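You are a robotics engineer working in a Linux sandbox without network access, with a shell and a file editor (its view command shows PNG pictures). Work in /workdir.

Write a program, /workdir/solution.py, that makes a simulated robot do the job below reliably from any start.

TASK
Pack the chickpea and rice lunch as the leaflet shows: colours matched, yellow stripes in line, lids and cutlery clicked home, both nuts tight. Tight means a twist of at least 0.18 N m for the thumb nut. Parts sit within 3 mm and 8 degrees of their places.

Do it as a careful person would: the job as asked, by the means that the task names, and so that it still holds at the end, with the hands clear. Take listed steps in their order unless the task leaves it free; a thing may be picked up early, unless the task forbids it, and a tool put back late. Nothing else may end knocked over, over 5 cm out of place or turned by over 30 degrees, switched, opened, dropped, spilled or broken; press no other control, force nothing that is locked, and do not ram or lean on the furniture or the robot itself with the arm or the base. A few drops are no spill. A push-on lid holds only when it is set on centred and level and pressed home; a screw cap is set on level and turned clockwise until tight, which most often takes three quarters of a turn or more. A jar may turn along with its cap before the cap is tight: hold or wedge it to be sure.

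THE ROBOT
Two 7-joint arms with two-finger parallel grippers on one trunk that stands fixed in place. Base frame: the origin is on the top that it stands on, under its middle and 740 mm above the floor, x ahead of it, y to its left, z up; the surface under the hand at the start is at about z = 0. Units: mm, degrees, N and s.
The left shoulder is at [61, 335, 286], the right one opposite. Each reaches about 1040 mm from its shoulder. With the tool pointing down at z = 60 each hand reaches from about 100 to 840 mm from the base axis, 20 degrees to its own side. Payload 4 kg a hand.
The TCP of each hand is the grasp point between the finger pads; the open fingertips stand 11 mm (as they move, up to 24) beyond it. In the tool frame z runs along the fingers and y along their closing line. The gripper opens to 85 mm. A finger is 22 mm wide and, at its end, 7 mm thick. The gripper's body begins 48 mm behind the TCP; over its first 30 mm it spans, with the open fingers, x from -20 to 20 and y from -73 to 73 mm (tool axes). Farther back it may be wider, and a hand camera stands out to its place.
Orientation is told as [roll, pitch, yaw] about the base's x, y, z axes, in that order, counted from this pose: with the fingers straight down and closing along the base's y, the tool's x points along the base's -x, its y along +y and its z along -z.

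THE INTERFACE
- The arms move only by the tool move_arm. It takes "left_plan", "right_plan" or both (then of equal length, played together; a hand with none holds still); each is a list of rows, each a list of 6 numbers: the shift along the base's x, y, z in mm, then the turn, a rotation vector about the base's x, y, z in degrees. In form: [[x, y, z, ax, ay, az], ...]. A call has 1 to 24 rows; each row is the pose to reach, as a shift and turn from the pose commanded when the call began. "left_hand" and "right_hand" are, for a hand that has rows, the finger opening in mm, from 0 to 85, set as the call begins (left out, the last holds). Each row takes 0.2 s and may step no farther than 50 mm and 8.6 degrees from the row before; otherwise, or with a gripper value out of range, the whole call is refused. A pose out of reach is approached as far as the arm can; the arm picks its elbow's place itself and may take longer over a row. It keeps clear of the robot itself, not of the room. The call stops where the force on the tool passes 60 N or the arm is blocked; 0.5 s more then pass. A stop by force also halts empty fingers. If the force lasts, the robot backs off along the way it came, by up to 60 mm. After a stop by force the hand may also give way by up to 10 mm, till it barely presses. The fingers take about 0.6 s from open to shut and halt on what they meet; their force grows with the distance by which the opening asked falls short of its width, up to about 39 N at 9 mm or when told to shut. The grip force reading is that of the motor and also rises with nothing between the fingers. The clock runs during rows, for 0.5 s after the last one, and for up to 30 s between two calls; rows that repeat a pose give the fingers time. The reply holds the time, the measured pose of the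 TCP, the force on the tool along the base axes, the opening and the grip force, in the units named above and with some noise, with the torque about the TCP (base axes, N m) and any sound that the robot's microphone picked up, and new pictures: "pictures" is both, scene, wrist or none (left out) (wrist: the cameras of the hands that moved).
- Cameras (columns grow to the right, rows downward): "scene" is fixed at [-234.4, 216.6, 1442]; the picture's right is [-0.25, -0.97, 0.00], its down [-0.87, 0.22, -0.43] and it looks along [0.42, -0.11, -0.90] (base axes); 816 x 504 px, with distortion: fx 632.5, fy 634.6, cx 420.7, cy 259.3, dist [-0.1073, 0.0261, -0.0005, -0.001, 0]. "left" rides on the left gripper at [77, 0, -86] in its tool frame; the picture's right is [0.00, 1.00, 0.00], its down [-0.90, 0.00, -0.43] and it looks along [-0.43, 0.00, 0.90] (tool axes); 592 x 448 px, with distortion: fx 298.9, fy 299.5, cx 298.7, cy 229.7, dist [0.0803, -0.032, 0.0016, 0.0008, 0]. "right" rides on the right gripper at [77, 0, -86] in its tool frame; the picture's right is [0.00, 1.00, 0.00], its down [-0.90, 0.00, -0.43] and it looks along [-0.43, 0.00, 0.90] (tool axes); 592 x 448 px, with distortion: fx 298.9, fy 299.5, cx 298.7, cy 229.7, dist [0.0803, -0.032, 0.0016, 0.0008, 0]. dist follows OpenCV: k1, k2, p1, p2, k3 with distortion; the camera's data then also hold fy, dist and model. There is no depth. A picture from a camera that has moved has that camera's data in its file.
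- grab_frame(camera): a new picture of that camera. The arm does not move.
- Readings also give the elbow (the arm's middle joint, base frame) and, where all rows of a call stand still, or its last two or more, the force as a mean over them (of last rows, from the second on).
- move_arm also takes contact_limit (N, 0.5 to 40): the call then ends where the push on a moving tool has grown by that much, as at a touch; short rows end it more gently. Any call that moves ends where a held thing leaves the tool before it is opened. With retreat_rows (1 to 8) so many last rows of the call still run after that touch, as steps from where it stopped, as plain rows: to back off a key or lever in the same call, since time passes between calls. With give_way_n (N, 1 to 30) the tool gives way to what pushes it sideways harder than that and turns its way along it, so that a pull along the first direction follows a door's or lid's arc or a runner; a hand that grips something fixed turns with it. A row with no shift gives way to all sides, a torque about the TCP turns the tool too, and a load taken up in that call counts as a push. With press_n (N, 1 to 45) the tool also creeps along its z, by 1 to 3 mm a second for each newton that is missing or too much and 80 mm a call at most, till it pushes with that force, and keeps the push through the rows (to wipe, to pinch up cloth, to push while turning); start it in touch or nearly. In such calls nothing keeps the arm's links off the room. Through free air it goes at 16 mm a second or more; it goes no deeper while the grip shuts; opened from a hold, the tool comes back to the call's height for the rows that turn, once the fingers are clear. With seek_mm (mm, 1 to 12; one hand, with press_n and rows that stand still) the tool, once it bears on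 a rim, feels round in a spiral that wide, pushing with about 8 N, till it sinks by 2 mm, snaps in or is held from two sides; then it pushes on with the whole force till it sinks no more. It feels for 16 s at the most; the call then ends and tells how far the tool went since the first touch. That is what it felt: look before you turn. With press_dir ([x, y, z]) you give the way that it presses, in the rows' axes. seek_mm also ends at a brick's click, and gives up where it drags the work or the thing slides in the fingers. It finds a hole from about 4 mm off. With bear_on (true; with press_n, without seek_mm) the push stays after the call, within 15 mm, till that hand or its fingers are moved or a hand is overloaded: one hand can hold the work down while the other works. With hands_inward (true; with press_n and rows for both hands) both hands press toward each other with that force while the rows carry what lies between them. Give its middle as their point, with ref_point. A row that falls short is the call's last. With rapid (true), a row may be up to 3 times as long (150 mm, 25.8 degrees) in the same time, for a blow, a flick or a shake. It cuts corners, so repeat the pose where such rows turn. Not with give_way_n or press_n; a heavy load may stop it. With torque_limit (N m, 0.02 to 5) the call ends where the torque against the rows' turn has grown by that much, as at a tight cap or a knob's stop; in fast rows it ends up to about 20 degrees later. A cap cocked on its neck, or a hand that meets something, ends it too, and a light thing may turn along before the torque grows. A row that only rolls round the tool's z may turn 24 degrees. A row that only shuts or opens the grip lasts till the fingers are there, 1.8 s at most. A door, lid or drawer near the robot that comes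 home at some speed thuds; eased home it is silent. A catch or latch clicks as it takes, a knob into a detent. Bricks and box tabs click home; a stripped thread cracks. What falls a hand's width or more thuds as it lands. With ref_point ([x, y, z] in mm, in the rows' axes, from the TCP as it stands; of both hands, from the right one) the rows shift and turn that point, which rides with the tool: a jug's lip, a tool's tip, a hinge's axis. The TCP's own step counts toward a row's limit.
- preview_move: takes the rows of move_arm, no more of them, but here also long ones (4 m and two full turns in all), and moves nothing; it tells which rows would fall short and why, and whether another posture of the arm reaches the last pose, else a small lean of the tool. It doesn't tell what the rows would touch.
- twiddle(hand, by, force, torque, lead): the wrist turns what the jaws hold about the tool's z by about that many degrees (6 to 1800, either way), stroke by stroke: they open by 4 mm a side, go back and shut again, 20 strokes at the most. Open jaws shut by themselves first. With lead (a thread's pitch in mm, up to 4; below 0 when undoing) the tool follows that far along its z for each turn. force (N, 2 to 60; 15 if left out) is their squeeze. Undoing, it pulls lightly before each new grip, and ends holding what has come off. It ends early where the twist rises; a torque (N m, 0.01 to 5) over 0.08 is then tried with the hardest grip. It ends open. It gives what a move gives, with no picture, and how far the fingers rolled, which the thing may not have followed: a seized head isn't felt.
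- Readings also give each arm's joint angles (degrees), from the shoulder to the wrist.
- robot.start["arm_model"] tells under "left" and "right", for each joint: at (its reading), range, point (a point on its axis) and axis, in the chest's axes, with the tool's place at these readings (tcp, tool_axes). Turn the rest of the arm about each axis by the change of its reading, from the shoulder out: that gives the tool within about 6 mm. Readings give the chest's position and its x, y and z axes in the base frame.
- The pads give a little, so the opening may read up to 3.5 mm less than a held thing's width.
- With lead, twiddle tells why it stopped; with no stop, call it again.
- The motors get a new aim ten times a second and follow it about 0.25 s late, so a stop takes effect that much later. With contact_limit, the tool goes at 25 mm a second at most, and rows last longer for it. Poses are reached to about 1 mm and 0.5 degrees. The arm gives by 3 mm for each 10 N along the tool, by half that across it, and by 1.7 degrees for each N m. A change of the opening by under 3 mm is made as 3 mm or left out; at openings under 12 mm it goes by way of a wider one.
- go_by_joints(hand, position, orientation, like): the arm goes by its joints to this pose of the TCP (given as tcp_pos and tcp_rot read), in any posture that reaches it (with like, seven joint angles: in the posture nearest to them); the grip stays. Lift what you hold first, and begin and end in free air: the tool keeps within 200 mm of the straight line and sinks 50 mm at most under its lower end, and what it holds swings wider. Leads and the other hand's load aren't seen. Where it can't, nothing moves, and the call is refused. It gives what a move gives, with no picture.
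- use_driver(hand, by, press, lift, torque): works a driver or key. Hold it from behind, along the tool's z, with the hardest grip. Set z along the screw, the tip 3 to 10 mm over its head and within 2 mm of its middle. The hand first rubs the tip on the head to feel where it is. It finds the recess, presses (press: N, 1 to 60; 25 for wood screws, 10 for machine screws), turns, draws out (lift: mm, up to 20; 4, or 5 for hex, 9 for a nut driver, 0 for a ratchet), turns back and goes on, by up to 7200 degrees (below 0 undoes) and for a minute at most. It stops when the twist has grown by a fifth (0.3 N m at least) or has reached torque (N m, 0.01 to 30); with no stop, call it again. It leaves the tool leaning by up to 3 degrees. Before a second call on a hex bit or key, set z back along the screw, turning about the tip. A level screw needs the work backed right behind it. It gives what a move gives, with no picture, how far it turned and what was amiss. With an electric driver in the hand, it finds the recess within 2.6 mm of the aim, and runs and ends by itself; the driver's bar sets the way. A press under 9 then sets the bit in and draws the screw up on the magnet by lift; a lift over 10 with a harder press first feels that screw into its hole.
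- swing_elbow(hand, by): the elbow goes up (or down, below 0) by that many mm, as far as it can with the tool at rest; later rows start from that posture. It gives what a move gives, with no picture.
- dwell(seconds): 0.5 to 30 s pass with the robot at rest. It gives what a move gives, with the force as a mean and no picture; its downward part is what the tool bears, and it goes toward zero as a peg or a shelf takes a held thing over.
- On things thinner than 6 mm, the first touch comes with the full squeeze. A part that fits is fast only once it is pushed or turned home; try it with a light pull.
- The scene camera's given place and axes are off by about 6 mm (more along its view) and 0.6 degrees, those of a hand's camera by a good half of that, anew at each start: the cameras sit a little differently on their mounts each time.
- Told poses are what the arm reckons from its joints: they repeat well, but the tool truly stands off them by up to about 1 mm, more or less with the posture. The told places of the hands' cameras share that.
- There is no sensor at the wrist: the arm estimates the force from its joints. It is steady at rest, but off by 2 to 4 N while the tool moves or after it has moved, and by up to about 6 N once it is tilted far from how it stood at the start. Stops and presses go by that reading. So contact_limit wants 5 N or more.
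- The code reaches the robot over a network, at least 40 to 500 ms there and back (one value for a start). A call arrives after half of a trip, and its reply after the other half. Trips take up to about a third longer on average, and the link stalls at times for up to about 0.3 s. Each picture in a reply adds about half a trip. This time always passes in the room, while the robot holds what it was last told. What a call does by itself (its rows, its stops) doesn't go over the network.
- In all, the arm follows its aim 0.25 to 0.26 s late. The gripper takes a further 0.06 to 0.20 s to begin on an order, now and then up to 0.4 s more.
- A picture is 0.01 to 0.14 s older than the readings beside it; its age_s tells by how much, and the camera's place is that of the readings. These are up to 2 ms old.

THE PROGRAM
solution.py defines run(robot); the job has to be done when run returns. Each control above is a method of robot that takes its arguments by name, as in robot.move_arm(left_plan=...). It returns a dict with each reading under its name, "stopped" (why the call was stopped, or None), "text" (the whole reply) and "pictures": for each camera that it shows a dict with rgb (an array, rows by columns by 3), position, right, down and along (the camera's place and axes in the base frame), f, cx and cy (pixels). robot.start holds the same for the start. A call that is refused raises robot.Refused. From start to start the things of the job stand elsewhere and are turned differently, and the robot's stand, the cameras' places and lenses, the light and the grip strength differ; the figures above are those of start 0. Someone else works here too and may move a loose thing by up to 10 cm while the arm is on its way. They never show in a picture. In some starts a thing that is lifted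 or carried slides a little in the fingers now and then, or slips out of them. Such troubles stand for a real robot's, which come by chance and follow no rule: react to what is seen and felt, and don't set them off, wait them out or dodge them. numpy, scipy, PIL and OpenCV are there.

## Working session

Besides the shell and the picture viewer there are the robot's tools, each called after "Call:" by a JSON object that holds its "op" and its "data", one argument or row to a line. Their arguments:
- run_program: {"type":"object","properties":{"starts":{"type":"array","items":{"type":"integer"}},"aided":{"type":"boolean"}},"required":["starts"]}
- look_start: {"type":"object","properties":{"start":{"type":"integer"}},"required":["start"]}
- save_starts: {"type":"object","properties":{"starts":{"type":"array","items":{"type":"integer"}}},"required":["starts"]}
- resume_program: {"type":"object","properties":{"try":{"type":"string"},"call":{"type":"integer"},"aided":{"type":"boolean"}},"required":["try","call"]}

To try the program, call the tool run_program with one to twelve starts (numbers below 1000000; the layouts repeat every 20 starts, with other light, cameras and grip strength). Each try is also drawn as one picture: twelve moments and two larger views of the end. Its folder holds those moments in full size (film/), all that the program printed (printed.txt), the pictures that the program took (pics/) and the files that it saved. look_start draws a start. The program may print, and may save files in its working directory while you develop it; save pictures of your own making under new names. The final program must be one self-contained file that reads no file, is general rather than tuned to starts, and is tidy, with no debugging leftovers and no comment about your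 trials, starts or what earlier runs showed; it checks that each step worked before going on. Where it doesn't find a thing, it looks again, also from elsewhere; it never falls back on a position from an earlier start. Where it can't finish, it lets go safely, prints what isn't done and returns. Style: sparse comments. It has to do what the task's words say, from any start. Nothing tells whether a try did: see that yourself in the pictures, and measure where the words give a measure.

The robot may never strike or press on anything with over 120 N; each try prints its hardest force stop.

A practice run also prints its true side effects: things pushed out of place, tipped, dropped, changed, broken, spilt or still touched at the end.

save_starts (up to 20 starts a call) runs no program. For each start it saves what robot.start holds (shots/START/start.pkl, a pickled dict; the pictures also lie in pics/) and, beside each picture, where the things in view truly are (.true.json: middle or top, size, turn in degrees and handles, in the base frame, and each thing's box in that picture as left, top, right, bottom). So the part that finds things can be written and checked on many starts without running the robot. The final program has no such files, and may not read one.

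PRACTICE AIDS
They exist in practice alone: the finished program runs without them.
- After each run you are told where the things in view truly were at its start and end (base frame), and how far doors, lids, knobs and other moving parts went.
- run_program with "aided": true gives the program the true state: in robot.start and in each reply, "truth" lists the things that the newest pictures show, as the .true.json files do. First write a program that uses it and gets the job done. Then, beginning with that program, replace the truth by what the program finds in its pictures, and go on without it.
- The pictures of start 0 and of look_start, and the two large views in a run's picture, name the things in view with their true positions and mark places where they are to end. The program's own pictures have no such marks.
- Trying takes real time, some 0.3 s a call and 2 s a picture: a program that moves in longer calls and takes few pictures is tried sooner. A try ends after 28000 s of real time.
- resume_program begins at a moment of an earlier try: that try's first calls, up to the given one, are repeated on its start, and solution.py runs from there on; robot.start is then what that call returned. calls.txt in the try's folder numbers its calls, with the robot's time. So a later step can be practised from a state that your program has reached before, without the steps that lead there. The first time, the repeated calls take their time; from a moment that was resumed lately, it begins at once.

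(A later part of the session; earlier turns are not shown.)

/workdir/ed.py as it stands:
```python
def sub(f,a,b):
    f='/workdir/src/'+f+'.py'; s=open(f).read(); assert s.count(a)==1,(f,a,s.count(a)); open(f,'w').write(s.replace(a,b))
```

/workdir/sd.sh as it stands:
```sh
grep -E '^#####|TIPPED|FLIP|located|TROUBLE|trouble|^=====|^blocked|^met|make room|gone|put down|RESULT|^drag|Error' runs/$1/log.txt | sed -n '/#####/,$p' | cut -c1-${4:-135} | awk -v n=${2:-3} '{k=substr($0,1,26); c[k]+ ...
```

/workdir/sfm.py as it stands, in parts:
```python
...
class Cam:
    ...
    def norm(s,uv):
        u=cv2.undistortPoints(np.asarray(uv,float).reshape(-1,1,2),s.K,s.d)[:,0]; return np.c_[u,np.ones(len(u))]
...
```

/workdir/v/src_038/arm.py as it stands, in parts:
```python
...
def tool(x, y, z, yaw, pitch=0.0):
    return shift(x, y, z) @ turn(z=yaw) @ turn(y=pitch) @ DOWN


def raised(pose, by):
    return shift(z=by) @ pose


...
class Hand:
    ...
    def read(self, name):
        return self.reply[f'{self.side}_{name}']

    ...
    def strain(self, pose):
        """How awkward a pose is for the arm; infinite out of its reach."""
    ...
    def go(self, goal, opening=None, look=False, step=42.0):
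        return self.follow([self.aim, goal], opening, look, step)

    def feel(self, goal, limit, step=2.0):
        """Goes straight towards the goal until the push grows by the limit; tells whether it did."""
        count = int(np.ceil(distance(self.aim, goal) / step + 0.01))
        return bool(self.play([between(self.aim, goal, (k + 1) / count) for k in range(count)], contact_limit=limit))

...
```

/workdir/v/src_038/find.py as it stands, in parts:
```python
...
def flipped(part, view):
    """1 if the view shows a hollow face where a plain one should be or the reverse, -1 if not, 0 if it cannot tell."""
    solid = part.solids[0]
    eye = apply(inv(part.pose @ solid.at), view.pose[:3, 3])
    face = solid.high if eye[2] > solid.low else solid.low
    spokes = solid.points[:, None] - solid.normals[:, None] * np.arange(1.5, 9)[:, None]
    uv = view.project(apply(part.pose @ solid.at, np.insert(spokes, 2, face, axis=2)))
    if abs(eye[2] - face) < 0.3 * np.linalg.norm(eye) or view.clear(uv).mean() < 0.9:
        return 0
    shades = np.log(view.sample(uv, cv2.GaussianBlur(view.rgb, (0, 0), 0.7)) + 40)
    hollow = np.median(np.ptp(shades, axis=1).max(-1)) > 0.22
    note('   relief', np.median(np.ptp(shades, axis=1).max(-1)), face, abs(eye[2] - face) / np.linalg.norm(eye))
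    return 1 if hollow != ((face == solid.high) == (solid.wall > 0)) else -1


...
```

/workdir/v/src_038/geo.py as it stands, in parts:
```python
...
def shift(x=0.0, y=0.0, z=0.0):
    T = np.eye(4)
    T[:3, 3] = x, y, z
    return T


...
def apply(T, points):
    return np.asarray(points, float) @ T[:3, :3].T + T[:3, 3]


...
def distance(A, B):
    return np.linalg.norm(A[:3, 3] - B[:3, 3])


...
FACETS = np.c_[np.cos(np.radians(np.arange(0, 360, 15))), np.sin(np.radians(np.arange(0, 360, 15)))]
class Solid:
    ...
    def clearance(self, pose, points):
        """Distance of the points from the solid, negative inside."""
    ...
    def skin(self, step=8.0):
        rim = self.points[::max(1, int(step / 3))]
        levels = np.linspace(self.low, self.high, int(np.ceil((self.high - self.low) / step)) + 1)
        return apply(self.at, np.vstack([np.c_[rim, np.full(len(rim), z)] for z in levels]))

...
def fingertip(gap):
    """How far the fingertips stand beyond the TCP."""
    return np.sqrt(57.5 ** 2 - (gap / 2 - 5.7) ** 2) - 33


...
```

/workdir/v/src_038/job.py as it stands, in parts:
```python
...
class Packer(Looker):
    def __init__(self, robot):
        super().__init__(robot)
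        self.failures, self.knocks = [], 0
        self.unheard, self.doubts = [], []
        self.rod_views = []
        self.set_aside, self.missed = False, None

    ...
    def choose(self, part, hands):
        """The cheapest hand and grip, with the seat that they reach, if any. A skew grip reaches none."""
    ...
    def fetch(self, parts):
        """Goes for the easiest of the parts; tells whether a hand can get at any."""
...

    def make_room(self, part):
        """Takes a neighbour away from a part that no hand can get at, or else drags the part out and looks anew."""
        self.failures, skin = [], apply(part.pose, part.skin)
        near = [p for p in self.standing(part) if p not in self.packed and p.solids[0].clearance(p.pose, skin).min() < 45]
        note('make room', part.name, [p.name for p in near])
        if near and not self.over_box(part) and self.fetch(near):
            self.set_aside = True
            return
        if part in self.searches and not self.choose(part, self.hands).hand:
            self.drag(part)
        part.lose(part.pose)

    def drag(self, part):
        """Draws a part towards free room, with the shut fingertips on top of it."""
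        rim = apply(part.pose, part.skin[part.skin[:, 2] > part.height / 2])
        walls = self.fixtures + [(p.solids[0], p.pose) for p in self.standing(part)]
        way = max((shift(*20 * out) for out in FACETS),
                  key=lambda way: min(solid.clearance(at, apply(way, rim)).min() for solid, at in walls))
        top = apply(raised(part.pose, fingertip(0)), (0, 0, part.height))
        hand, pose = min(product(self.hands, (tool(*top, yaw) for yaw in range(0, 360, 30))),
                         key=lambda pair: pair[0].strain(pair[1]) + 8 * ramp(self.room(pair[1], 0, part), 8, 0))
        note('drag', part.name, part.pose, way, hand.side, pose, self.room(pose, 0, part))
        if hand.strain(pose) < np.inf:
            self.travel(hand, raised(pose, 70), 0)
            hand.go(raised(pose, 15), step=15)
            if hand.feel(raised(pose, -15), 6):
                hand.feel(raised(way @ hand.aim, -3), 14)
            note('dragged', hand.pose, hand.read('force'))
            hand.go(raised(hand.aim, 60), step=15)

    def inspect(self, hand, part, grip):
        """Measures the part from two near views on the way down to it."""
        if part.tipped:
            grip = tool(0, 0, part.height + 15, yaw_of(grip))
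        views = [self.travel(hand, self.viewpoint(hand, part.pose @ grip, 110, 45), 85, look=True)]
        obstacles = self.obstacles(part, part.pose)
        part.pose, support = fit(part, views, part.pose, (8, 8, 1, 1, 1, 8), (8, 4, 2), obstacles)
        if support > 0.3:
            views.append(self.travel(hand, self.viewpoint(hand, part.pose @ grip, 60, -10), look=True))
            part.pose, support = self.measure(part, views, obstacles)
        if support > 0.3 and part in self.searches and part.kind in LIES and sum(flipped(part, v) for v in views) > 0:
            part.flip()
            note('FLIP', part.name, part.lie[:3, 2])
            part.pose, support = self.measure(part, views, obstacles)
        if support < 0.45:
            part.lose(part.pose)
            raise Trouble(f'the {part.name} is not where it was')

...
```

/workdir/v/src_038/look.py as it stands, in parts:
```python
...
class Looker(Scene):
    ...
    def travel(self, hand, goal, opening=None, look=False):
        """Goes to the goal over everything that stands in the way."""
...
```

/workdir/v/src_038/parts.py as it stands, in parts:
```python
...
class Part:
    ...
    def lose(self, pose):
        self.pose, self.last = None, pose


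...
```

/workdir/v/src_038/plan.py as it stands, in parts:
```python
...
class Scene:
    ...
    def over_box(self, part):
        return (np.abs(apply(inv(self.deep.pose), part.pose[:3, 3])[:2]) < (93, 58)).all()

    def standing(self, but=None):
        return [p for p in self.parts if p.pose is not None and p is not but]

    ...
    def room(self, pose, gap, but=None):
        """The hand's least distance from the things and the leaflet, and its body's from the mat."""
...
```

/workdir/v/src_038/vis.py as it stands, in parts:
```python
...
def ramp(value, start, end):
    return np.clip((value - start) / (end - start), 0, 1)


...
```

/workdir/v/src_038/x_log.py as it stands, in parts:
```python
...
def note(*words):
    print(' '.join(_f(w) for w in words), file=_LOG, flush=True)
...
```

```bash
cd /workdir && grep -h -A1 '^drag ' runs/038_*/log.txt | cut -c1-170 | head -40; grep -c '^drag ' runs/038_*/log.txt
```

```text
drag green cap [448.3 179.1 70.0 y85.8 t1.5] [10.0 -17.3 0.0 y-0.0 t0.0] left [448.8 180.1 136.6 y60.0 t0.0] 10.37
dragged [461.0 161.6 137.9 y60.1 t0.4] [1.7, 0.8, 10.7]
--
drag green cap [442.0 156.4 75.8 y-0.9 t7.0] [19.3 5.2 0.0 y-0.0 t0.0] left [443.4 156.6 111.9 y60.0 t0.0] 9.97
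dragged [462.4 161.7 102.9 y59.9 t0.2] [-1.4, -1.3, 5.5]
--
drag green cap [455.8 159.7 72.7 y0.4 t2.1] [19.3 -5.2 0.0 y-0.0 t0.0] left [455.5 159.9 108.9 y60.0 t0.0] 12.55
dragged [474.0 154.5 99.2 y59.8 t0.2] [-3.6, 1.4, 9.4]
--
drag yellow cap [474.3 85.9 72.0 y79.1 t13.1] [19.3 5.2 0.0 y-0.0 t0.0] left [472.7 76.4 137.5 y180.0 t0.0] 3.69
dragged [491.9 81.6 138.3 y179.8 t0.1] [-2.8, 0.4, 2.8]
--
drag yellow cap [482.6 84.8 71.6 y78.8 t1.6] [20.0 0.0 0.0 y-0.0 t0.0] left [483.8 85.2 138.2 y30.0 t0.0] 8.16
dragged [504.6 85.3 138.2 y30.0 t0.1] [-0.9, -1.3, 3.0]
--
drag yellow cap [492.4 85.6 74.9 y79.3 t3.7] [-20.0 0.0 0.0 y-0.0 t0.0] left [491.3 83.1 141.5 y60.0 t0.0] 8.21
dragged [472.4 83.5 138.5 y59.9 t0.1] [0.9, 1.5, 5.5]
--
drag yellow cap [482.9 84.6 71.7 y78.6 t0.9] [20.0 0.0 0.0 y-0.0 t0.0] left [483.4 85.0 138.4 y90.0 t0.0] 8.51
dragged [504.2 84.6 137.7 y90.0 t0.2] [0.2, 1.4, 3.1]
--
drag yellow cap [491.4 83.5 72.7 y79.3 t10.1] [5.2 19.3 0.0 y-0.0 t0.0] left [490.6 76.1 138.7 y180.0 t0.0] 4.20
dragged [497.1 94.9 138.8 y-180.0 t0.3] [-1.0, -1.7, 4.6]
--
drag yellow cap [490.7 82.0 74.7 y87.0 t9.3] [-19.3 5.2 0.0 y-0.0 t0.0] left [492.3 75.4 140.8 y180.0 t0.0] 5.30
dragged [473.4 81.1 138.6 y-180.0 t0.0] [0.5, 0.6, 4.2]
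--
drag yellow cap [482.9 82.7 72.0 y86.8 t1.9] [19.3 5.2 0.0 y-0.0 t0.0] left [481.6 83.3 138.7 y180.0 t0.0] 10.73
dragged [501.6 88.2 138.5 y-179.8 t0.1] [-0.1, -1.4, 4.5]
--
drag yellow cap [490.5 82.0 71.6 y89.8 t9.4] [-19.3 5.2 0.0 y-0.0 t0.0] left [490.7 75.0 137.6 y180.0 t0.0] 2.68
dragged [471.7 80.1 138.6 y-179.9 t0.1] [0.9, 0.0, 5.1]
--
drag yellow cap [482.4 80.8 72.9 y89.2 t1.6] [-20.0 0.0 0.0 y-0.0 t0.0] left [483.2 81.7 139.5 y180.0 t0.0] 9.39
dragged [465.0 81.5 139.0 y-179.9 t0.4] [-0.3, -0.4, 6.7]
--
drag yellow cap [474.3 81.8 74.3 y81.6 t8.0] [19.3 5.2 0.0 y-0.0 t0.0] left [473.2 76.0 140.5 y180.0 t0.0] 5.27
dragged [492.5 81.5 138.4 y180.0 t0.2] [-2.4, -0.4, 2.5]
--
drag yellow cap [481.6 81.2 71.8 y88.8 t1.0] [-20.0 0.0 0.0 y-0.0 t0.0] left [482.2 81.5 138.4 y180.0 t0.0] 8.99
runs/038_start13/log.txt:3
runs/038_start14/log.txt:18
runs/038_start15/log.txt:5
runs/038_start16/log.txt:0
runs/038_start17/log.txt:4
runs/038_start19/log.txt:4
runs/038_start4/log.txt:6
runs/038_start6/log.txt:0
```

```bash
cd /workdir && cat ed.py && python3 - <<'E'
from ed import sub
import re
sub('find',"abs(eye[2] - face) < 0.3 * np.linalg.norm(eye)","abs(eye[2] - face) < 0.5 * np.linalg.norm(eye)")
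s=open('src/job.py').read()
a=s.index("    def make_room(self, part):"); b=s.index("    def inspect(self, hand, part, grip):")
new='''    def make_room(self, part):
        """Takes a neighbour away from a part that no hand can get at, or drags the part out, or looks anew."""
        self.failures, skin = [], apply(part.pose, part.skin)
        near = [p for p in self.standing(part)
                if p not in self.packed + self.shifted and p.solids[0].clearance(p.pose, skin).min() < 45]
        note('make room', part.name, [p.name for p in near])
        if near and not self.over_box(part) and self.fetch(near):
            self.set_aside = True
            self.shifted.append(self.busy.load)
        elif part in self.searches and self.shifted.count(part) < 6 and not self.choose(part, self.hands).hand:
            self.shifted.append(part)
            self.drag(part)
        else:
            part.lose(part.pose)

    def drag(self, part):
        """Draws a part towards free room, with the shut fingertips on top of it."""
        def over(yaw):
            return tool(*apply(raised(part.pose, fingertip(0)), (0, 0, part.height)), yaw)

        hand, yaw = min(product(self.hands, range(0, 360, 30)),
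                        key=lambda o: o[0].strain(over(o[1])) + 8 * ramp(self.room(over(o[1]), 0, part), 8, 0))
        self.inspect(hand, part, inv(part.pose) @ over(yaw))
        pose = over(yaw)
        if hand.strain(pose) == np.inf or self.room(pose, 0, part) < 1.5 or self.choose(part, self.hands).hand:
            return
        rim = apply(part.pose, part.skin[part.skin[:, 2] > part.height / 2])
        walls = self.fixtures + [(p.solids[0], p.pose) for p in self.standing(part)]
        way = max((shift(*20 * out) for out in FACETS),
                  key=lambda way: min(solid.clearance(at, apply(way, rim)).min() for solid, at in walls))
        note('drag', part.name, part.pose, way, hand.side, pose, self.room(pose, 0, part))
        self.travel(hand, raised(pose, 50), 0)
        if hand.feel(raised(pose, -15), 6):
            hand.feel(raised(way @ hand.aim, -3), 14)
        note('dragged', hand.pose, hand.read('force'))
        part.lose(part.pose)
        hand.go(raised(hand.aim, 60), step=15)

'''
s=s[:a]+new+s[b:]
s=s.replace("        self.failures, self.knocks = [], 0\n","        self.failures, self.shifted, self.knocks = [], [], 0\n")
open('src/job.py','w').write(s)
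E
python3 build.py x_log x_drop && cp -r src v/src_039; bash sd.sh 038_start6 2 40;  bash sd.sh 038_start17 2 40
```

```text
def sub(f,a,b):
    f='/workdir/src/'+f+'.py'; s=open(f).read(); assert s.count(a)==1,(f,a,s.count(a)); open(f,'w').write(s.replace(a,b))
##### DROP white tub [351.6 257.9 162.3 y-90.4 t14.8]
TROUBLE dropped on purpose
gone fork [255.0 199.6 5.4 y-88.1 t23.2] 0.25
located white tub (0.00 0.00 -1.00) [217.6 266.1 14.8 y178.3 t21.8]
===== red tub 3.36 left [0.0 -21.0 47.8 y-90.0 t0.0] 0.00 True
RESULT red tub [0.3 -0.0 -0.0 y-0.0 t0.0] 0.80
make room white tub ['white lid', 'blue cap', 'spoon', 'fork']
===== fork 8.49 right [-23.0 0.0 26.3 y-0.0 t0.0] 0.00 False
put down fork [267.5 170.5 31.8 y-60.7 t0.3]
make room white tub ['white lid', 'blue cap', 'spoon', 'fork']
===== fork 8.27 right [-23.0 0.0 26.3 y-0.0 t0.0] 0.00 False
put down fork [292.5 129.2 32.1 y119.4 t0.2]
===== spoon 10.15 right [-23.0 0.0 28.3 y-0.0 t0.0] 8.00 False
put down spoon [400.9 62.0 33.3 y-150.2 t0.1]
===== blue cap 10.21 right [-0.0 -2.0 27.1 y-90.0 t20.0] 0.00 False
put down blue cap [306.0 274.3 32.9 y-30.1 t19.9]
===== blue cap 8.28 right [0.0 0.0 24.2 y105.0 t0.0] 0.00 False
put down blue cap [307.2 250.7 30.5 y-165.0 t0.0]
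===== blue cap 8.00 right [0.0 0.0 24.2 y75.0 t0.0] 0.00 False
put down blue cap [306.0 249.8 30.2 y165.0 t0.0]
===== blue cap 8.00 right [0.0 0.0 24.2 y75.0 t0.0] 0.00 False
put down blue cap [306.1 249.9 30.3 y165.0 t0.2]
put down blue cap [306.6 250.6 29.8 y-165.0 t0.1]
put down blue cap [305.3 250.3 30.5 y-165.0 t0.1]
put down blue cap [306.3 250.5 29.9 y-165.0 t0.2]
put down blue cap [307.1 250.1 30.5 y180.0 t0.0]
put down blue cap [306.8 250.1 30.5 y-180.0 t0.0]
put down blue cap [307.2 250.1 30.3 y180.0 t0.0]
put down blue cap [306.1 249.8 30.3 y165.0 t0.0]
put down blue cap [305.8 250.0 30.0 y165.0 t0.2]
put down blue cap [306.6 249.2 30.6 y150.0 t0.1]
put down blue cap [306.2 249.8 30.5 y165.0 t0.3]
put down blue cap [305.9 250.4 30.3 y-165.0 t0.1]
##### DROP white tub [463.8 232.3 34.8 y91.6 t1.2]
TROUBLE dropped on purpose
located white tub (0.00 0.00 1.00) [463.3 234.4 13.7 y88.5 t8.1]
===== white tub 4.50 right [0.0 -21.0 47.8 y90.0 t0.0] 0.00 True
RESULT white tub [-0.2 0.5 0.0 y-0.4 t0.0] 0.73
===== red tub 3.24 left [0.0 -21.0 47.8 y90.0 t0.0] 0.00 True
RESULT red tub [0.5 -0.7 -0.0 y-0.1 t0.0] 0.81
===== white lid 4.53 left [0.0 -18.5 25.3 y90.0 t10.0] 0.00 True
RESULT white lid [-0.0 0.3 -0.0 y0.1 t0.0] 0.78
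===== red lid 7.17 left [0.0 -21.0 23.7 y90.0 t0.0] 0.00 True
##### DROP red lid [395.4 150.2 174.2 y91.8 t9.3]
TROUBLE dropped on purpose
located red lid (0.00 0.00 1.00) None
TROUBLE the red lid is nowhere to be seen
located red lid (1.00 0.00 0.00) [385.8 148.4 4.7 y0.6 t11.5]
===== red lid 1.39 left [15.4 -0.0 94.4 y180.0 t30.0] 0.00 False
TROUBLE the red lid is not where it was
located red lid (1.00 0.00 0.00) [461.3 120.2 60.7 y88.4 t9.1]
===== red lid 0.20 left [18.5 0.0 88.6 y-0.0 t55.0] 0.00 False
TROUBLE the red lid is not where it was
TROUBLE the left arm cannot get there
TROUBLE the red lid is nowhere to be seen
located red lid (0.00 0.00 1.00) [468.6 141.2 44.8 y91.0 t1.3]
===== red lid 2.71 right [0.0 -21.0 21.7 y90.0 t0.0] 0.00 True
===== red lid 0.70 right [-35.5 0.0 24.6 y-0.0 t30.0] 0.00 False
make room red lid []
drag red lid [467.2 143.3 6.0 y0.2 t0.0] [-17.3 -10.0 0.0 y-0.0 t0.0] left [467.2 143.3 42.2 y-90.0 t0.0] 3.58
blocked None [467.2 143.3 57.2 y-90.0 t0.0] [467.2 142.6 79.7 y-90.2 t0.2] 22.49 0.30 [33.4, 35.7, 13.1, 104.6, -11.9, 41.0, -103.4] [-
TROUBLE the left arm did not get through
make room red lid []
drag red lid [467.2 143.3 6.0 y0.2 t0.0] [-17.3 -10.0 0.0 y-0.0 t0.0] left [467.2 143.3 42.2 y-90.0 t0.0] 3.58
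blocked None [467.2 143.3 112.2 y-90.0 t0.0] [467.0 143.8 90.0 y-90.1 t0.1] 22.22 0.17 [34.0, 34.7, 14.1, 103.9, -11.6, 43.0, -103.7] [
TROUBLE the left arm did not get through
    self.report(trouble)
    raise trouble
```

```bash
cd /workdir && python3 - <<'E'
from ed import sub
sub('job',"""        self.travel(hand, raised(pose, 50), 0)
        if hand.feel(raised(pose, -15), 6):
""","""        self.travel(hand, raised(pose, 110), 0)
        if hand.feel(raised(pose, -15), 6) and distance(hand.pose, pose) < 13:
""")
E
python3 build.py x_log x_drop && rm -rf v/src_039 && cp -r src v/src_039 && grep -n "def \|^[A-Z_]* *=" src/geo.py | head -50
```

```text
3:def shift(x=0.0, y=0.0, z=0.0):
9:def twist(move=(0, 0, 0), degrees=(0, 0, 0)):
15:def turn(x=0.0, y=0.0, z=0.0):
19:def apply(T, points):
23:def rotvec(T):
27:def wrap(degrees, period=360.0):
31:def yaw_of(T):
36:def tilt_of(T):
40:def distance(A, B):
44:def angle(A, B):
48:def levelled(T, z=None):
52:def rounded(length, width, radius):
61:def oval(length, width=None):
66:FACETS = np.c_[np.cos(np.radians(np.arange(0, 360, 15))), np.sin(np.radians(np.arange(0, 360, 15)))]
72:    def __init__(self, outline, low, high, colour=None, at=None, wall=0.0, floor=0.0, hole=False):
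90:    def clearance(self, pose, points):
100:    def hides(self, pose, points, eye, grow=0.0):
113:        def span(offset):
125:    def skin(self, step=8.0):
130:    def edges(self, eye):
140:        def add(keep, z, kind, inset=0.0, out=1, up=0):
174:def block(x0, x1, y0, y1, z0, z1, colour=None, radius=0.3):
178:def carried(solids, frame):
187:def fingertip(gap):
193:def fingers(gap):
197:    def side(profile, width):
212:def gripper(gap):
```

Call:
{"op": "run_program", "data": {
  "starts": [6,14,15,17,19,11,12,18]
}}

```text
start 6: the program ran to its end; ended at 1138 s after 475 calls; force stops 0; side effects: none; picture: runs/039_start6/film.png
truly, at the start (base frame, mm): deep lunch tier middle [415.0, 217.0, 70.0], turned -90.0 degrees; rice tub middle [227.0, 659.0, 29.0], turned 19.0 degrees; chickpea tub middle [249.0, 518.0, 29.0], turned -88.0 degrees; shallow lunch tier middle [463.0, 485.0, 28.0], turned 19.0 degrees; cilantro pot middle [152.0, -253.0, 15.0], turned -8.0 degrees; lemon pot middle [147.0, 2.0, 21.0], turned 77.0 degrees; yogurt pot middle [288.0, -73.0, 21.0], turned -11.0 degrees; chili pot middle [280.0, -15.0, 21.0], turned -90.0 degrees; lunch box cover middle [414.0, -83.0, 24.0], turned -90.0 degrees; rice tub lid middle [248.0, 343.0, 12.0], turned -92.0 degrees; chickpea tub lid middle [248.0, 431.0, 12.0], turned -92.0 degrees; green pot cap middle [216.0, -13.0, 12.0], turned -125.0 degrees; yellow pot cap middle [137.0, -158.0, 12.0], turned 69.0 degrees; blue pot cap middle [141.0, 212.0, 12.0], turned 166.0 degrees; orange pot cap middle [256.0, 92.0, 12.0], turned 22.0 degrees; lunch spoon middle [196.0, 199.0, 12.0], turned -90.0 degrees
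truly, at the end (base frame, mm): deep lunch tier middle [415.0, 217.0, 70.0], turned -90.0 degrees; rice tub middle [138.0, 355.0, 29.0], turned -163.0 degrees; chickpea tub middle [415.0, 176.0, 33.0], turned 90.0 degrees; shallow lunch tier middle [463.0, 485.0, 28.0], turned 19.0 degrees; cilantro pot middle [152.0, -253.0, 15.0], turned -8.0 degrees; lemon pot middle [147.0, 2.0, 21.0], turned 77.0 degrees; yogurt pot middle [288.0, -73.0, 21.0], turned -11.0 degrees; chili pot middle [280.0, -15.0, 21.0], turned -90.0 degrees; lunch box cover middle [414.0, -83.0, 24.0], turned -90.0 degrees; rice tub lid middle [331.0, 52.0, 12.0], turned 150.0 degrees; chickpea tub lid middle [555.0, 351.0, 12.0], turned 120.0 degrees; green pot cap middle [216.0, -13.0, 12.0], turned -125.0 degrees; yellow pot cap middle [137.0, -158.0, 12.0], turned 69.0 degrees; blue pot cap middle [141.0, 212.0, 12.0], turned 166.0 degrees; orange pot cap middle [256.0, 92.0, 12.0], turned 22.0 degrees; lunch spoon middle [196.0, 199.0, 12.0], turned -90.0 degrees
Giving up: the white tub could not be packed.
Not done: the shallow is not packed; the cover is not packed; the white lid is not packed; the red lid is not packed; the white tub is not packed; the

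start 14: the program ran to its end; ended at 721 s after 276 calls; force stops 0; side effects: none; picture: runs/039_start14/film.png
truly, at the start (base frame, mm): deep lunch tier middle [473.0, 160.0, 70.0], turned -90.0 degrees; rice tub middle [236.0, 559.0, 29.0], turned -35.0 degrees; chickpea tub middle [305.0, 460.0, 29.0], turned -88.0 degrees; shallow lunch tier middle [495.0, 427.0, 28.0], turned -55.0 degrees; cilantro pot middle [184.0, -125.0, 20.0], turned 49.0 degrees; lemon pot middle [207.0, 104.0, 21.0], turned -1.0 degrees; yogurt pot middle [255.0, -204.0, 21.0], turned 137.0 degrees; chili pot middle [474.0, -71.0, 21.0], turned 41.0 degrees; lunch box cover middle [446.0, -247.0, 24.0], turned 75.0 degrees; rice tub lid middle [187.0, 249.0, 11.0], turned -13.0 degrees; chickpea tub lid middle [305.0, 373.0, 12.0], turned -92.0 degrees; green pot cap middle [187.0, -262.0, 10.0], turned -81.0 degrees; yellow pot cap middle [194.0, -7.0, 12.0], turned -160.0 degrees; blue pot cap middle [381.0, -18.0, 12.0], turned -120.0 degrees; orange pot cap middle [301.0, -293.0, 9.0], turned 133.0 degrees; lunch spoon middle [255.0, 246.0, 12.0], turned -91.0 degrees
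truly, at the end (base frame, mm): deep lunch tier middle [474.0, 160.0, 70.0], turned -91.0 degrees; rice tub middle [491.0, 203.0, 63.0], turned -106.0 degrees; chickpea tub middle [305.0, 460.0, 29.0], turned -88.0 degrees; shallow lunch tier middle [495.0, 427.0, 28.0], turned -55.0 degrees; cilantro pot middle [184.0, -125.0, 20.0], turned 49.0 degrees; lemon pot middle [207.0, 104.0, 21.0], turned -1.0 degrees; yogurt pot middle [255.0, -204.0, 21.0], turned 137.0 degrees; chili pot middle [474.0, -71.0, 21.0], turned 41.0 degrees; lunch box cover middle [446.0, -247.0, 24.0], turned 75.0 degrees; rice tub lid middle [187.0, 249.0, 11.0], turned -13.0 degrees; chickpea tub lid middle [305.0, 373.0, 12.0], turned -92.0 degrees; green pot cap middle [187.0, -262.0, 10.0], turned -81.0 degrees; yellow pot cap middle [194.0, -7.0, 12.0], turned -160.0 degrees; blue pot cap middle [381.0, -18.0, 12.0], turned -120.0 degrees; orange pot cap middle [301.0, -293.0, 9.0], turned 133.0 degrees; lunch spoon middle [255.0, 246.0, 12.0], turned -91.0 degrees
Giving up: the white tub is nowhere to be seen.
Not done: the shallow is not packed; the cover is not packed; the white lid is not packed; the red lid is not packed; the white tub is not packed; the

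start 15: the program ran to its end; ended at 1848 s after 855 calls; force stops 0; side effects: none; picture: runs/039_start15/film.png
truly, at the start (base frame, mm): deep lunch tier middle [473.0, 60.0, 70.0], turned -90.0 degrees; rice tub middle [355.0, 444.0, 29.0], turned -164.0 degrees; chickpea tub middle [186.0, 138.0, 29.0], turned -170.0 degrees; shallow lunch tier middle [475.0, 360.0, 28.0], turned -90.0 degrees; cilantro pot middle [373.0, -270.0, 21.0], turned 8.0 degrees; lemon pot middle [292.0, -390.0, 19.0], turned -171.0 degrees; yogurt pot middle [368.0, -370.0, 21.0], turned -150.0 degrees; chili pot middle [194.0, -394.0, 18.0], turned 97.0 degrees; lunch box cover middle [475.0, -240.0, 24.0], turned -90.0 degrees; rice tub lid middle [338.0, 176.0, 12.0], turned -70.0 degrees; chickpea tub lid middle [305.0, 273.0, 12.0], turned -92.0 degrees; green pot cap middle [193.0, -76.0, 12.0], turned -87.0 degrees; yellow pot cap middle [175.0, -260.0, 9.0], turned 5.0 degrees; blue pot cap middle [268.0, -160.0, 12.0], turned -125.0 degrees; orange pot cap middle [186.0, -183.0, 11.0], turned 109.0 degrees; lunch spoon middle [319.0, 20.0, 12.0], turned 173.0 degrees
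truly, at the end (base frame, mm): deep lunch tier middle [475.0, 61.0, 70.0], turned -91.0 degrees; shallow lunch tier middle [474.0, 61.0, 90.0], turned -91.0 degrees; cilantro pot middle [449.0, 106.0, 87.0], turned -158.0 degrees; lemon pot middle [448.0, 17.0, 87.0], turned 127.0 degrees; yogurt pot middle [501.0, 106.0, 87.0], turned 104.0 degrees; chili pot middle [499.0, 16.0, 87.0], turned -51.0 degrees; lunch box cover middle [475.0, -240.0, 24.0], turned -90.0 degrees; green pot cap middle [488.0, 143.0, 94.0], turned 28.0 degrees; yellow pot cap middle [175.0, -260.0, 9.0], turned 5.0 degrees; blue pot cap middle [268.0, -160.0, 12.0], turned -125.0 degrees; orange pot cap middle [186.0, -183.0, 11.0], turned 109.0 degrees; lunch spoon middle [319.0, 20.0, 12.0], turned 173.0 degrees; lunch fork middle [573.0, 258.0, 12.0], turned -96.0 degrees; thumb nut middle [194.0, 31.0, 14.0], turned -46.0 degrees; thumb nut middle [292.0, -101.0, 14.0], turned -10.0 degrees; address label middle [220.0, -692.0, 75.0], turned -90.0 degrees
Giving up: the orange cap could not be packed.
Not done: the cover is not packed; the orange cap is not packed; the blue cap is not packed; the yellow cap is not packed; the green cap is not packed

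start 17: the program ran to its end; ended at 2672 s after 1191 calls; force stops 0; side effects: none; picture: runs/039_start17/film.png
truly, at the start (base frame, mm): deep lunch tier middle [463.0, 182.0, 70.0], turned -88.0 degrees; rice tub middle [267.0, 606.0, 29.0], turned -4.0 degrees; chickpea tub middle [287.0, 477.0, 29.0], turned -86.0 degrees; shallow lunch tier middle [463.0, 520.0, 28.0], turned 90.0 degrees; cilantro pot middle [358.0, -200.0, 21.0], turned 16.0 degrees; lemon pot middle [239.0, 102.0, 21.0], turned -30.0 degrees; yogurt pot middle [414.0, -304.0, 15.0], turned 140.0 degrees; chili pot middle [178.0, -55.0, 19.0], turned 79.0 degrees; lunch box cover middle [473.0, -118.0, 24.0], turned -88.0 degrees; rice tub lid middle [292.0, 302.0, 12.0], turned -90.0 degrees; chickpea tub lid middle [290.0, 390.0, 12.0], turned -90.0 degrees; green pot cap middle [255.0, 21.0, 12.0], turned -88.0 degrees; yellow pot cap middle [271.0, -243.0, 12.0], turned 25.0 degrees; blue pot cap middle [251.0, -139.0, 12.0], turned -1.0 degrees; orange pot cap middle [323.0, -51.0, 12.0], turned -113.0 degrees; lunch spoon middle [189.0, 188.0, 12.0], turned -144.0 degrees
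truly, at the end (base frame, mm): deep lunch tier middle [464.0, 184.0, 70.0], turned -88.0 degrees; shallow lunch tier middle [465.0, 184.0, 90.0], turned -88.0 degrees; cilantro pot middle [438.0, 228.0, 87.0], turned 99.0 degrees; lemon pot middle [441.0, 138.0, 87.0], turned 140.0 degrees; yogurt pot middle [489.0, 230.0, 87.0], turned -88.0 degrees; chili pot middle [492.0, 139.0, 87.0], turned 117.0 degrees; lunch box cover middle [473.0, -118.0, 24.0], turned -88.0 degrees; green pot cap middle [255.0, 21.0, 12.0], turned -88.0 degrees; yellow pot cap middle [441.0, 138.0, 100.0], turned 60.0 degrees; blue pot cap middle [472.0, 264.0, 94.0], turned -159.0 degrees; orange pot cap middle [492.0, 139.0, 100.0], turned -98.0 degrees; lunch spoon middle [189.0, 188.0, 12.0], turned -144.0 degrees; lunch fork middle [330.0, 131.0, 12.0], turned 100.0 degrees; thumb nut middle [177.0, 400.0, 14.0], turned -71.0 degrees; thumb nut middle [190.0, 40.0, 14.0], turned -51.0 degrees; brown carton left wall middle [115.0, -807.0, 9.0], turned to 2.0 degrees (shut 90.0, open 0.0)
truly, parts that move: brown carton left wall turns from 90 (shut) to 0 (open) degrees: 2 at the start, 2 to 2 on the way, 2 at the end
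Giving up: the blue cap could not be packed.
Not done: the cover is not packed; the blue cap is not packed; the green cap is not packed; the spoon is not packed; the fork is not packed; the nut i

start 19: the program ran to its end; ended at 2069 s after 1106 calls; force stops 0; side effects: supper leaflet tipped; supper leaflet on the floor; supper leaflet was pushed out of place; picture: runs/039_start19/film.png
truly, at the start (base frame, mm): deep lunch tier middle [468.0, 100.0, 70.0], turned -90.0 degrees; rice tub middle [341.0, 503.0, 29.0], turned -136.0 degrees; chickpea tub middle [172.0, 501.0, 28.0], turned -162.0 degrees; shallow lunch tier middle [540.0, 391.0, 28.0], turned 46.0 degrees; cilantro pot middle [192.0, -48.0, 21.0], turned -46.0 degrees; lemon pot middle [261.0, -196.0, 21.0], turned 137.0 degrees; yogurt pot middle [181.0, -170.0, 20.0], turned 1.0 degrees; chili pot middle [344.0, -286.0, 21.0], turned 130.0 degrees; lunch box cover middle [473.0, -200.0, 24.0], turned -90.0 degrees; rice tub lid middle [304.0, 187.0, 12.0], turned 168.0 degrees; chickpea tub lid middle [179.0, 184.0, 11.0], turned 3.0 degrees; green pot cap middle [180.0, -394.0, 6.0], turned 94.0 degrees; yellow pot cap middle [270.0, -276.0, 12.0], turned 55.0 degrees; blue pot cap middle [293.0, -70.0, 12.0], turned 115.0 degrees; orange pot cap middle [331.0, -203.0, 12.0], turned 95.0 degrees; lunch spoon middle [210.0, 52.0, 12.0], turned 19.0 degrees
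truly, at the end (base frame, mm): deep lunch tier middle [461.0, 106.0, 70.0], turned -87.0 degrees; shallow lunch tier middle [461.0, 105.0, 90.0], turned -87.0 degrees; lunch box cover middle [461.0, 106.0, 130.0], turned -87.0 degrees; lunch spoon middle [210.0, 52.0, 12.0], turned 19.0 degrees; lunch fork middle [246.0, 322.0, 12.0], turned 11.0 degrees; thumb nut middle [455.0, 212.0, 133.0], turned 70.0 degrees; thumb nut middle [356.0, 327.0, 14.0], turned -116.0 degrees; address label middle [220.0, -692.0, 75.0], turned -90.0 degrees; chickpea carton middle [48.0, -742.0, 21.0], turned 0.0 degrees; label feeder middle [246.0, -693.0, 38.0], turned -90.0 degrees; brown carton left wall middle [115.0, -907.0, 9.0], turned to 2.0 degrees (shut 90.0, open 0.0); rice box middle [48.0, -643.0, 20.0], turned 3.0 degrees; brown carton left bottom flap middle [25.0, -907.0, 9.0], turned to 0.0 degrees (shut 90.0, open 0.0); brown carton left top flap middle [205.0, -907.0, 9.0], turned to 0.0 degrees (shut 90.0, open 0.0); brown carton middle [115.0, -943.0, 2.0], turned -90.0 degrees; brown carton front bottom flap middle [21.0, -943.0, 2.0], turned to 0.0 degrees (shut 90.0, open 0.0)
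truly, parts that move: brown carton left wall turns from 90 (shut) to 0 (open) degrees: 2 at the start, 2 to 2 on the way, 2 at the end; brown carton left bottom flap turns from 90 (shut) to 0 (open) degrees: 0 at the start, 0 to 0 on the way, 0 at the end; brown carton left top flap turns from 90 (shut) to 0 (open) degrees: 0 at the start, 0 to 0 on the way, 0 at the end; brown carton front bottom flap turns from 90 (shut) to 0 (open) degrees: 0 at the start, 0 to 0 on the way, 0 at the end
Giving up: enough.
Not done: the spoon is not packed; the fork is not packed; the nut is not packed; the nut is not packed.

start 11: the program ran to its end; ended at 1963 s after 863 calls; force stops 0; side effects: none; picture: runs/039_start11/film.png
truly, at the start (base frame, mm): deep lunch tier middle [423.0, 110.0, 70.0], turned -90.0 degrees; rice tub middle [201.0, 534.0, 29.0], turned -22.0 degrees; chickpea tub middle [255.0, 410.0, 29.0], turned -88.0 degrees; shallow lunch tier middle [444.0, 365.0, 28.0], turned 98.0 degrees; cilantro pot middle [235.0, -309.0, 21.0], turned 8.0 degrees; lemon pot middle [247.0, -206.0, 21.0], turned 122.0 degrees; yogurt pot middle [313.0, -246.0, 21.0], turned -30.0 degrees; chili pot middle [129.0, 46.0, 19.0], turned 96.0 degrees; lunch box cover middle [425.0, -190.0, 24.0], turned -90.0 degrees; rice tub lid middle [294.0, 229.0, 12.0], turned 75.0 degrees; chickpea tub lid middle [255.0, 323.0, 12.0], turned -92.0 degrees; green pot cap middle [143.0, -302.0, 12.0], turned 1.0 degrees; yellow pot cap middle [177.0, -216.0, 12.0], turned 111.0 degrees; blue pot cap middle [275.0, 137.0, 12.0], turned 110.0 degrees; orange pot cap middle [137.0, -132.0, 11.0], turned -14.0 degrees; lunch spoon middle [133.0, 196.0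, 10.0], turned -102.0 degrees
truly, at the end (base frame, mm): deep lunch tier middle [408.0, 111.0, 70.0], turned -93.0 degrees; shallow lunch tier middle [409.0, 110.0, 90.0], turned -93.0 degrees; cilantro pot middle [235.0, -309.0, 21.0], turned 8.0 degrees; lemon pot middle [402.0, 39.0, 96.0], turned 90.0 degrees; yogurt pot middle [437.0, 153.0, 87.0], turned 103.0 degrees; chili pot middle [129.0, 46.0, 19.0], turned 96.0 degrees; lunch box cover middle [425.0, -190.0, 24.0], turned -90.0 degrees; green pot cap middle [143.0, -302.0, 12.0], turned 1.0 degrees; yellow pot cap middle [177.0, -216.0, 12.0], turned 111.0 degrees; blue pot cap middle [275.0, 137.0, 12.0], turned 110.0 degrees; orange pot cap middle [137.0, -132.0, 11.0], turned -14.0 degrees; lunch spoon middle [133.0, 196.0, 10.0], turned -102.0 degrees; lunch fork middle [143.0, -35.0, 12.0], turned 147.0 degrees; thumb nut middle [285.0, -102.0, 14.0], turned -115.0 degrees; thumb nut middle [393.0, -43.0, 14.0], turned -108.0 degrees; leaflet middle [-200.0, 823.0, 363.0], turned 180.0 degrees
Giving up: the orange pot could not be packed.
Not done: the cover is not packed; the orange cap is not packed; the blue cap is not packed; the yellow cap is not packed; the green cap is not packed

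start 12: the program ran to its end; ended at 1729 s after 781 calls; force stops 0; side effects: none; picture: runs/039_start12/film.png
truly, at the start (base frame, mm): deep lunch tier middle [473.0, 160.0, 70.0], turned -90.0 degrees; rice tub middle [253.0, 623.0, 27.0], turned 75.0 degrees; chickpea tub middle [172.0, 220.0, 27.0], turned 8.0 degrees; shallow lunch tier middle [521.0, 399.0, 28.0], turned 3.0 degrees; cilantro pot middle [384.0, -171.0, 21.0], turned 178.0 degrees; lemon pot middle [363.0, -229.0, 21.0], turned -60.0 degrees; yogurt pot middle [297.0, -296.0, 18.0], turned 81.0 degrees; chili pot middle [373.0, 71.0, 21.0], turned 7.0 degrees; lunch box cover middle [481.0, -178.0, 24.0], turned 89.0 degrees; rice tub lid middle [278.0, 499.0, 12.0], turned -88.0 degrees; chickpea tub lid middle [266.0, 392.0, 12.0], turned -4.0 degrees; green pot cap middle [198.0, 15.0, 12.0], turned -59.0 degrees; yellow pot cap middle [188.0, -298.0, 9.0], turned -16.0 degrees; blue pot cap middle [205.0, -73.0, 12.0], turned -142.0 degrees; orange pot cap middle [176.0, -164.0, 9.0], turned -51.0 degrees; lunch spoon middle [211.0, 100.0, 12.0], turned 5.0 degrees
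truly, at the end (base frame, mm): deep lunch tier middle [473.0, 160.0, 70.0], turned -90.0 degrees; shallow lunch tier middle [473.0, 159.0, 90.0], turned -90.0 degrees; cilantro pot middle [447.0, 203.0, 87.0], turned -39.0 degrees; lemon pot middle [447.0, 114.0, 87.0], turned 37.0 degrees; yogurt pot middle [500.0, 204.0, 87.0], turned 134.0 degrees; chili pot middle [499.0, 114.0, 87.0], turned 9.0 degrees; lunch box cover middle [481.0, -178.0, 24.0], turned 89.0 degrees; green pot cap middle [198.0, 15.0, 12.0], turned -59.0 degrees; yellow pot cap middle [188.0, -298.0, 9.0], turned -16.0 degrees; blue pot cap middle [478.0, 229.0, 92.0], turned 29.0 degrees; orange pot cap middle [176.0, -164.0, 9.0], turned -51.0 degrees; lunch spoon middle [211.0, 100.0, 12.0], turned 5.0 degrees; lunch fork middle [315.0, 141.0, 12.0], turned -90.0 degrees; thumb nut middle [192.0, 435.0, 14.0], turned -71.0 degrees; thumb nut middle [358.0, -42.0, 14.0], turned -4.0 degrees; leaflet middle [-164.0, 878.0, 363.0], turned -180.0 degrees
Giving up: the orange cap could not be packed.
Not done: the cover is not packed; the orange cap is not packed; the blue cap is not packed; the yellow cap is not packed; the green cap is not packed

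start 18: the program ran to its end; ended at 681 s after 278 calls; force stops 0; side effects: none; picture: runs/039_start18/film.png
truly, at the start (base frame, mm): deep lunch tier middle [473.0, 160.0, 70.0], turned -90.0 degrees; rice tub middle [240.0, 617.0, 27.0], turned 60.0 degrees; chickpea tub middle [305.0, 460.0, 29.0], turned -88.0 degrees; shallow lunch tier middle [522.0, 476.0, 28.0], turned -38.0 degrees; cilantro pot middle [194.0, 35.0, 21.0], turned 165.0 degrees; lemon pot middle [380.0, 53.0, 21.0], turned -174.0 degrees; yogurt pot middle [210.0, -305.0, 15.0], turned -145.0 degrees; chili pot middle [175.0, -71.0, 18.0], turned -108.0 degrees; lunch box cover middle [475.0, -140.0, 24.0], turned -90.0 degrees; rice tub lid middle [325.0, 289.0, 12.0], turned 70.0 degrees; chickpea tub lid middle [179.0, 337.0, 11.0], turned 64.0 degrees; green pot cap middle [257.0, 30.0, 12.0], turned -99.0 degrees; yellow pot cap middle [295.0, -296.0, 9.0], turned 168.0 degrees; blue pot cap middle [181.0, 152.0, 10.0], turned -130.0 degrees; orange pot cap middle [370.0, -192.0, 12.0], turned 80.0 degrees; lunch spoon middle [255.0, 141.0, 12.0], turned -90.0 degrees
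truly, at the end (base frame, mm): deep lunch tier middle [473.0, 160.0, 70.0], turned -90.0 degrees; rice tub middle [461.0, 199.0, 64.0], turned -89.0 degrees; chickpea tub middle [305.0, 460.0, 29.0], turned -88.0 degrees; shallow lunch tier middle [522.0, 476.0, 28.0], turned -38.0 degrees; cilantro pot middle [194.0, 35.0, 21.0], turned 165.0 degrees; lemon pot middle [380.0, 53.0, 21.0], turned -174.0 degrees; yogurt pot middle [210.0, -305.0, 15.0], turned -145.0 degrees; chili pot middle [175.0, -71.0, 18.0], turned -108.0 degrees; lunch box cover middle [475.0, -140.0, 24.0], turned -90.0 degrees; rice tub lid middle [325.0, 289.0, 12.0], turned 70.0 degrees; chickpea tub lid middle [179.0, 337.0, 11.0], turned 64.0 degrees; green pot cap middle [257.0, 30.0, 12.0], turned -99.0 degrees; yellow pot cap middle [295.0, -296.0, 9.0], turned 168.0 degrees; blue pot cap middle [181.0, 152.0, 10.0], turned -130.0 degrees; orange pot cap middle [370.0, -192.0, 12.0], turned 80.0 degrees; lunch spoon middle [255.0, 141.0, 12.0], turned -90.0 degrees
Giving up: the white tub is nowhere to be seen.
Not done: the shallow is not packed; the cover is not packed; the white lid is not packed; the red lid is not packed; the white tub is not packed; the
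```

```bash
cd /workdir; grep -n -i -E 'thud|blocked|^met' runs/039_start19/log.txt | cut -c1-200; bash sd.sh 039_start19 5 70
```

```text
92:  call 166 move_arm None ['heard: thud']
279:  call 441 move_arm None ['heard: thud']
399:  call 643 move_arm stopped in row 9 (left hand): the held thing left the tool; the commanded pose is now the measured one ['heard: thud']
##### DROP white tub [462.1 153.5 39.8 y-88.9 t10.5]
TROUBLE dropped on purpose
located white tub (0.00 0.00 1.00) [464.6 151.3 16.6 y90.0 t8.3]
===== white tub 2.73 left [-0.0 -24.6 47.5 y90.0 t10.0] 0.00 True
TROUBLE the white tub is not where it was
located white tub (0.00 0.00 1.00) [465.0 152.2 17.1 y90.2 t9.4]
===== white tub 2.84 right [0.0 21.0 47.8 y90.0 t0.0] 0.00 True
put down white tub [331.2 28.3 54.0 y-91.1 t0.0]
===== white tub 2.06 right [0.0 21.0 47.8 y90.0 t0.0] 0.00 True
RESULT white tub [-0.1 -0.0 0.0 y-0.2 t0.0] 0.79
===== red tub 6.62 left [-0.0 7.1 46.5 y-90.0 t20.0] 0.00 True
put down red tub [363.1 450.1 59.9 y179.9 t19.9]
===== red tub 2.72 left [0.0 21.0 47.8 y-90.0 t0.0] 0.00 True
RESULT red tub [0.4 0.2 -0.0 y0.1 t0.0] 0.70
===== white lid 3.09 right [0.0 21.0 23.7 y90.0 t0.0] 0.00 True
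RESULT white lid [-0.5 0.3 -0.0 y-0.3 t0.0] 0.85
===== red lid 3.97 right [-0.0 -18.5 25.3 y-90.0 t10.0] 0.00 True
##### DROP red lid [407.5 59.4 167.8 y-88.6 t14.9]
TROUBLE dropped on purpose
located red lid (0.00 0.00 1.00) [319.7 26.6 4.4 y117.8 t5.6]
===== red lid 2.19 right [0.0 -21.0 22.6 y90.0 t0.0] 0.00 True
FLIP red lid (0.00 0.00 -1.00)
put down red lid [304.9 207.1 94.5 y-90.0 t60.0]
===== red lid 1.24 left [18.5 0.0 88.6 y-0.0 t55.0] 0.00 False
TROUBLE the red lid is not where it was
located red lid (0.00 0.00 1.00) [303.2 287.1 6.3 y-0.4 t3.8]
===== red lid 3.43 right [0.0 -21.0 23.7 y-90.0 t0.0] 0.00 True
FLIP red lid (0.00 0.00 -1.00)
put down red lid [296.9 174.8 99.6 y179.7 t34.7]
===== red lid 2.23 right [15.4 -0.0 94.4 y180.0 t30.0] 0.00 False
put down red lid [305.0 157.2 27.9 y-89.8 t59.7]
===== red lid 1.89 right [0.0 21.0 21.7 y-90.0 t0.0] 0.00 True
RESULT red lid [-0.5 -1.8 -0.0 y-0.2 t0.0] 0.81
===== shallow 0.20 left [0.0 56.8 44.3 y180.0 t0.0] 0.00 True
RESULT shallow [0.0 0.0 0.0 y0.0 t0.0] 0.87
===== yellow pot 0.28 left [0.0 0.0 34.9 y-0.0 t0.0] 0.00 True
##### DROP yellow pot [398.4 90.2 168.4 y151.5 t7.4]
TROUBLE dropped on purpose
located yellow pot (1.00 0.00 0.00) [350.6 238.5 3.3 y-65.3 t0.2]
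===== green pot 0.24 left [0.0 0.0 34.9 y-165.0 t0.0] 0.00 True
##### DROP green pot [420.0 128.8 97.9 y31.9 t15.0]
TROUBLE dropped on purpose
located green pot (1.00 0.00 0.00) [425.5 88.4 76.2 y70.1 t16.7]
make room green pot []
drag green pot [425.0 90.1 77.5 y70.7 t13.4] [20.0 0.0 0.0 y-0.0 t0.0] left [429.0 97.9 138.4 y30.0 t0.0] 10.62
dragged [450.3 96.3 138.5 y30.1 t0.2] [0.0, -2.9, 5.0]
located green pot (1.00 0.00 0.00) [435.4 89.4 74.2 y68.3 t15.8]
make room green pot []
drag green pot [434.7 87.6 77.7 y69.7 t19.5] [17.3 10.0 0.0 y-0.0 t0.0] left [439.5 99.2 137.5 y30.0 t0.0] 21.00
dragged [457.2 109.1 136.4 y30.3 t0.3] [-0.8, 0.4, -2.4]
located green pot (0.00 0.00 -1.00) [438.8 95.2 74.9 y2.6 t2.4]
===== green pot 1.40 right [6.5 -3.7 27.9 y150.0 t30.0] 0.00 False
TROUBLE the grip missed the green pot
located green pot (1.00 0.00 0.00) [432.6 107.1 71.5 y-146.5 t1.4]
===== green pot 7.36 left [-8.0 0.0 31.8 y-0.0 t30.0] 0.00 False
make room green pot []
drag green pot [432.3 108.7 72.3 y-145.1 t1.3] [19.3 5.2 0.0 y-0.0 t0.0] left [432.6 107.9 134.2 y30.0 t0.0] 13.89
dragged [451.3 111.8 132.5 y30.0 t0.3] [-3.4, -2.3, 4.9]
located green pot (1.00 0.00 0.00) [444.3 111.8 71.5 y34.0 t2.4]
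===== green pot 0.69 left [8.0 -0.0 31.8 y180.0 t30.0] 0.00 False
put down green pot [523.7 311.0 28.9 y120.0 t59.8]
===== green pot 0.28 left [0.0 0.0 34.9 y90.0 t0.0] 0.00 True
FLIP green pot (0.00 0.00 -1.00)
put down green pot [524.4 310.4 34.0 y119.5 t55.1]
===== green pot 0.62 left [8.0 -0.0 31.8 y180.0 t30.0] 0.00 False
put down green pot [523.7 311.2 29.8 y120.1 t60.2]
===== green pot 0.28 left [0.0 0.0 34.9 y90.0 t0.0] 0.00 True
TROUBLE the green pot slipped out of the fingers
located green pot (0.00 0.00 1.00) [515.0 262.4 6.0 y0.5 t0.9]
===== green pot 0.56 left [0.0 0.0 34.9 y-135.0 t0.0] 0.00 True
```

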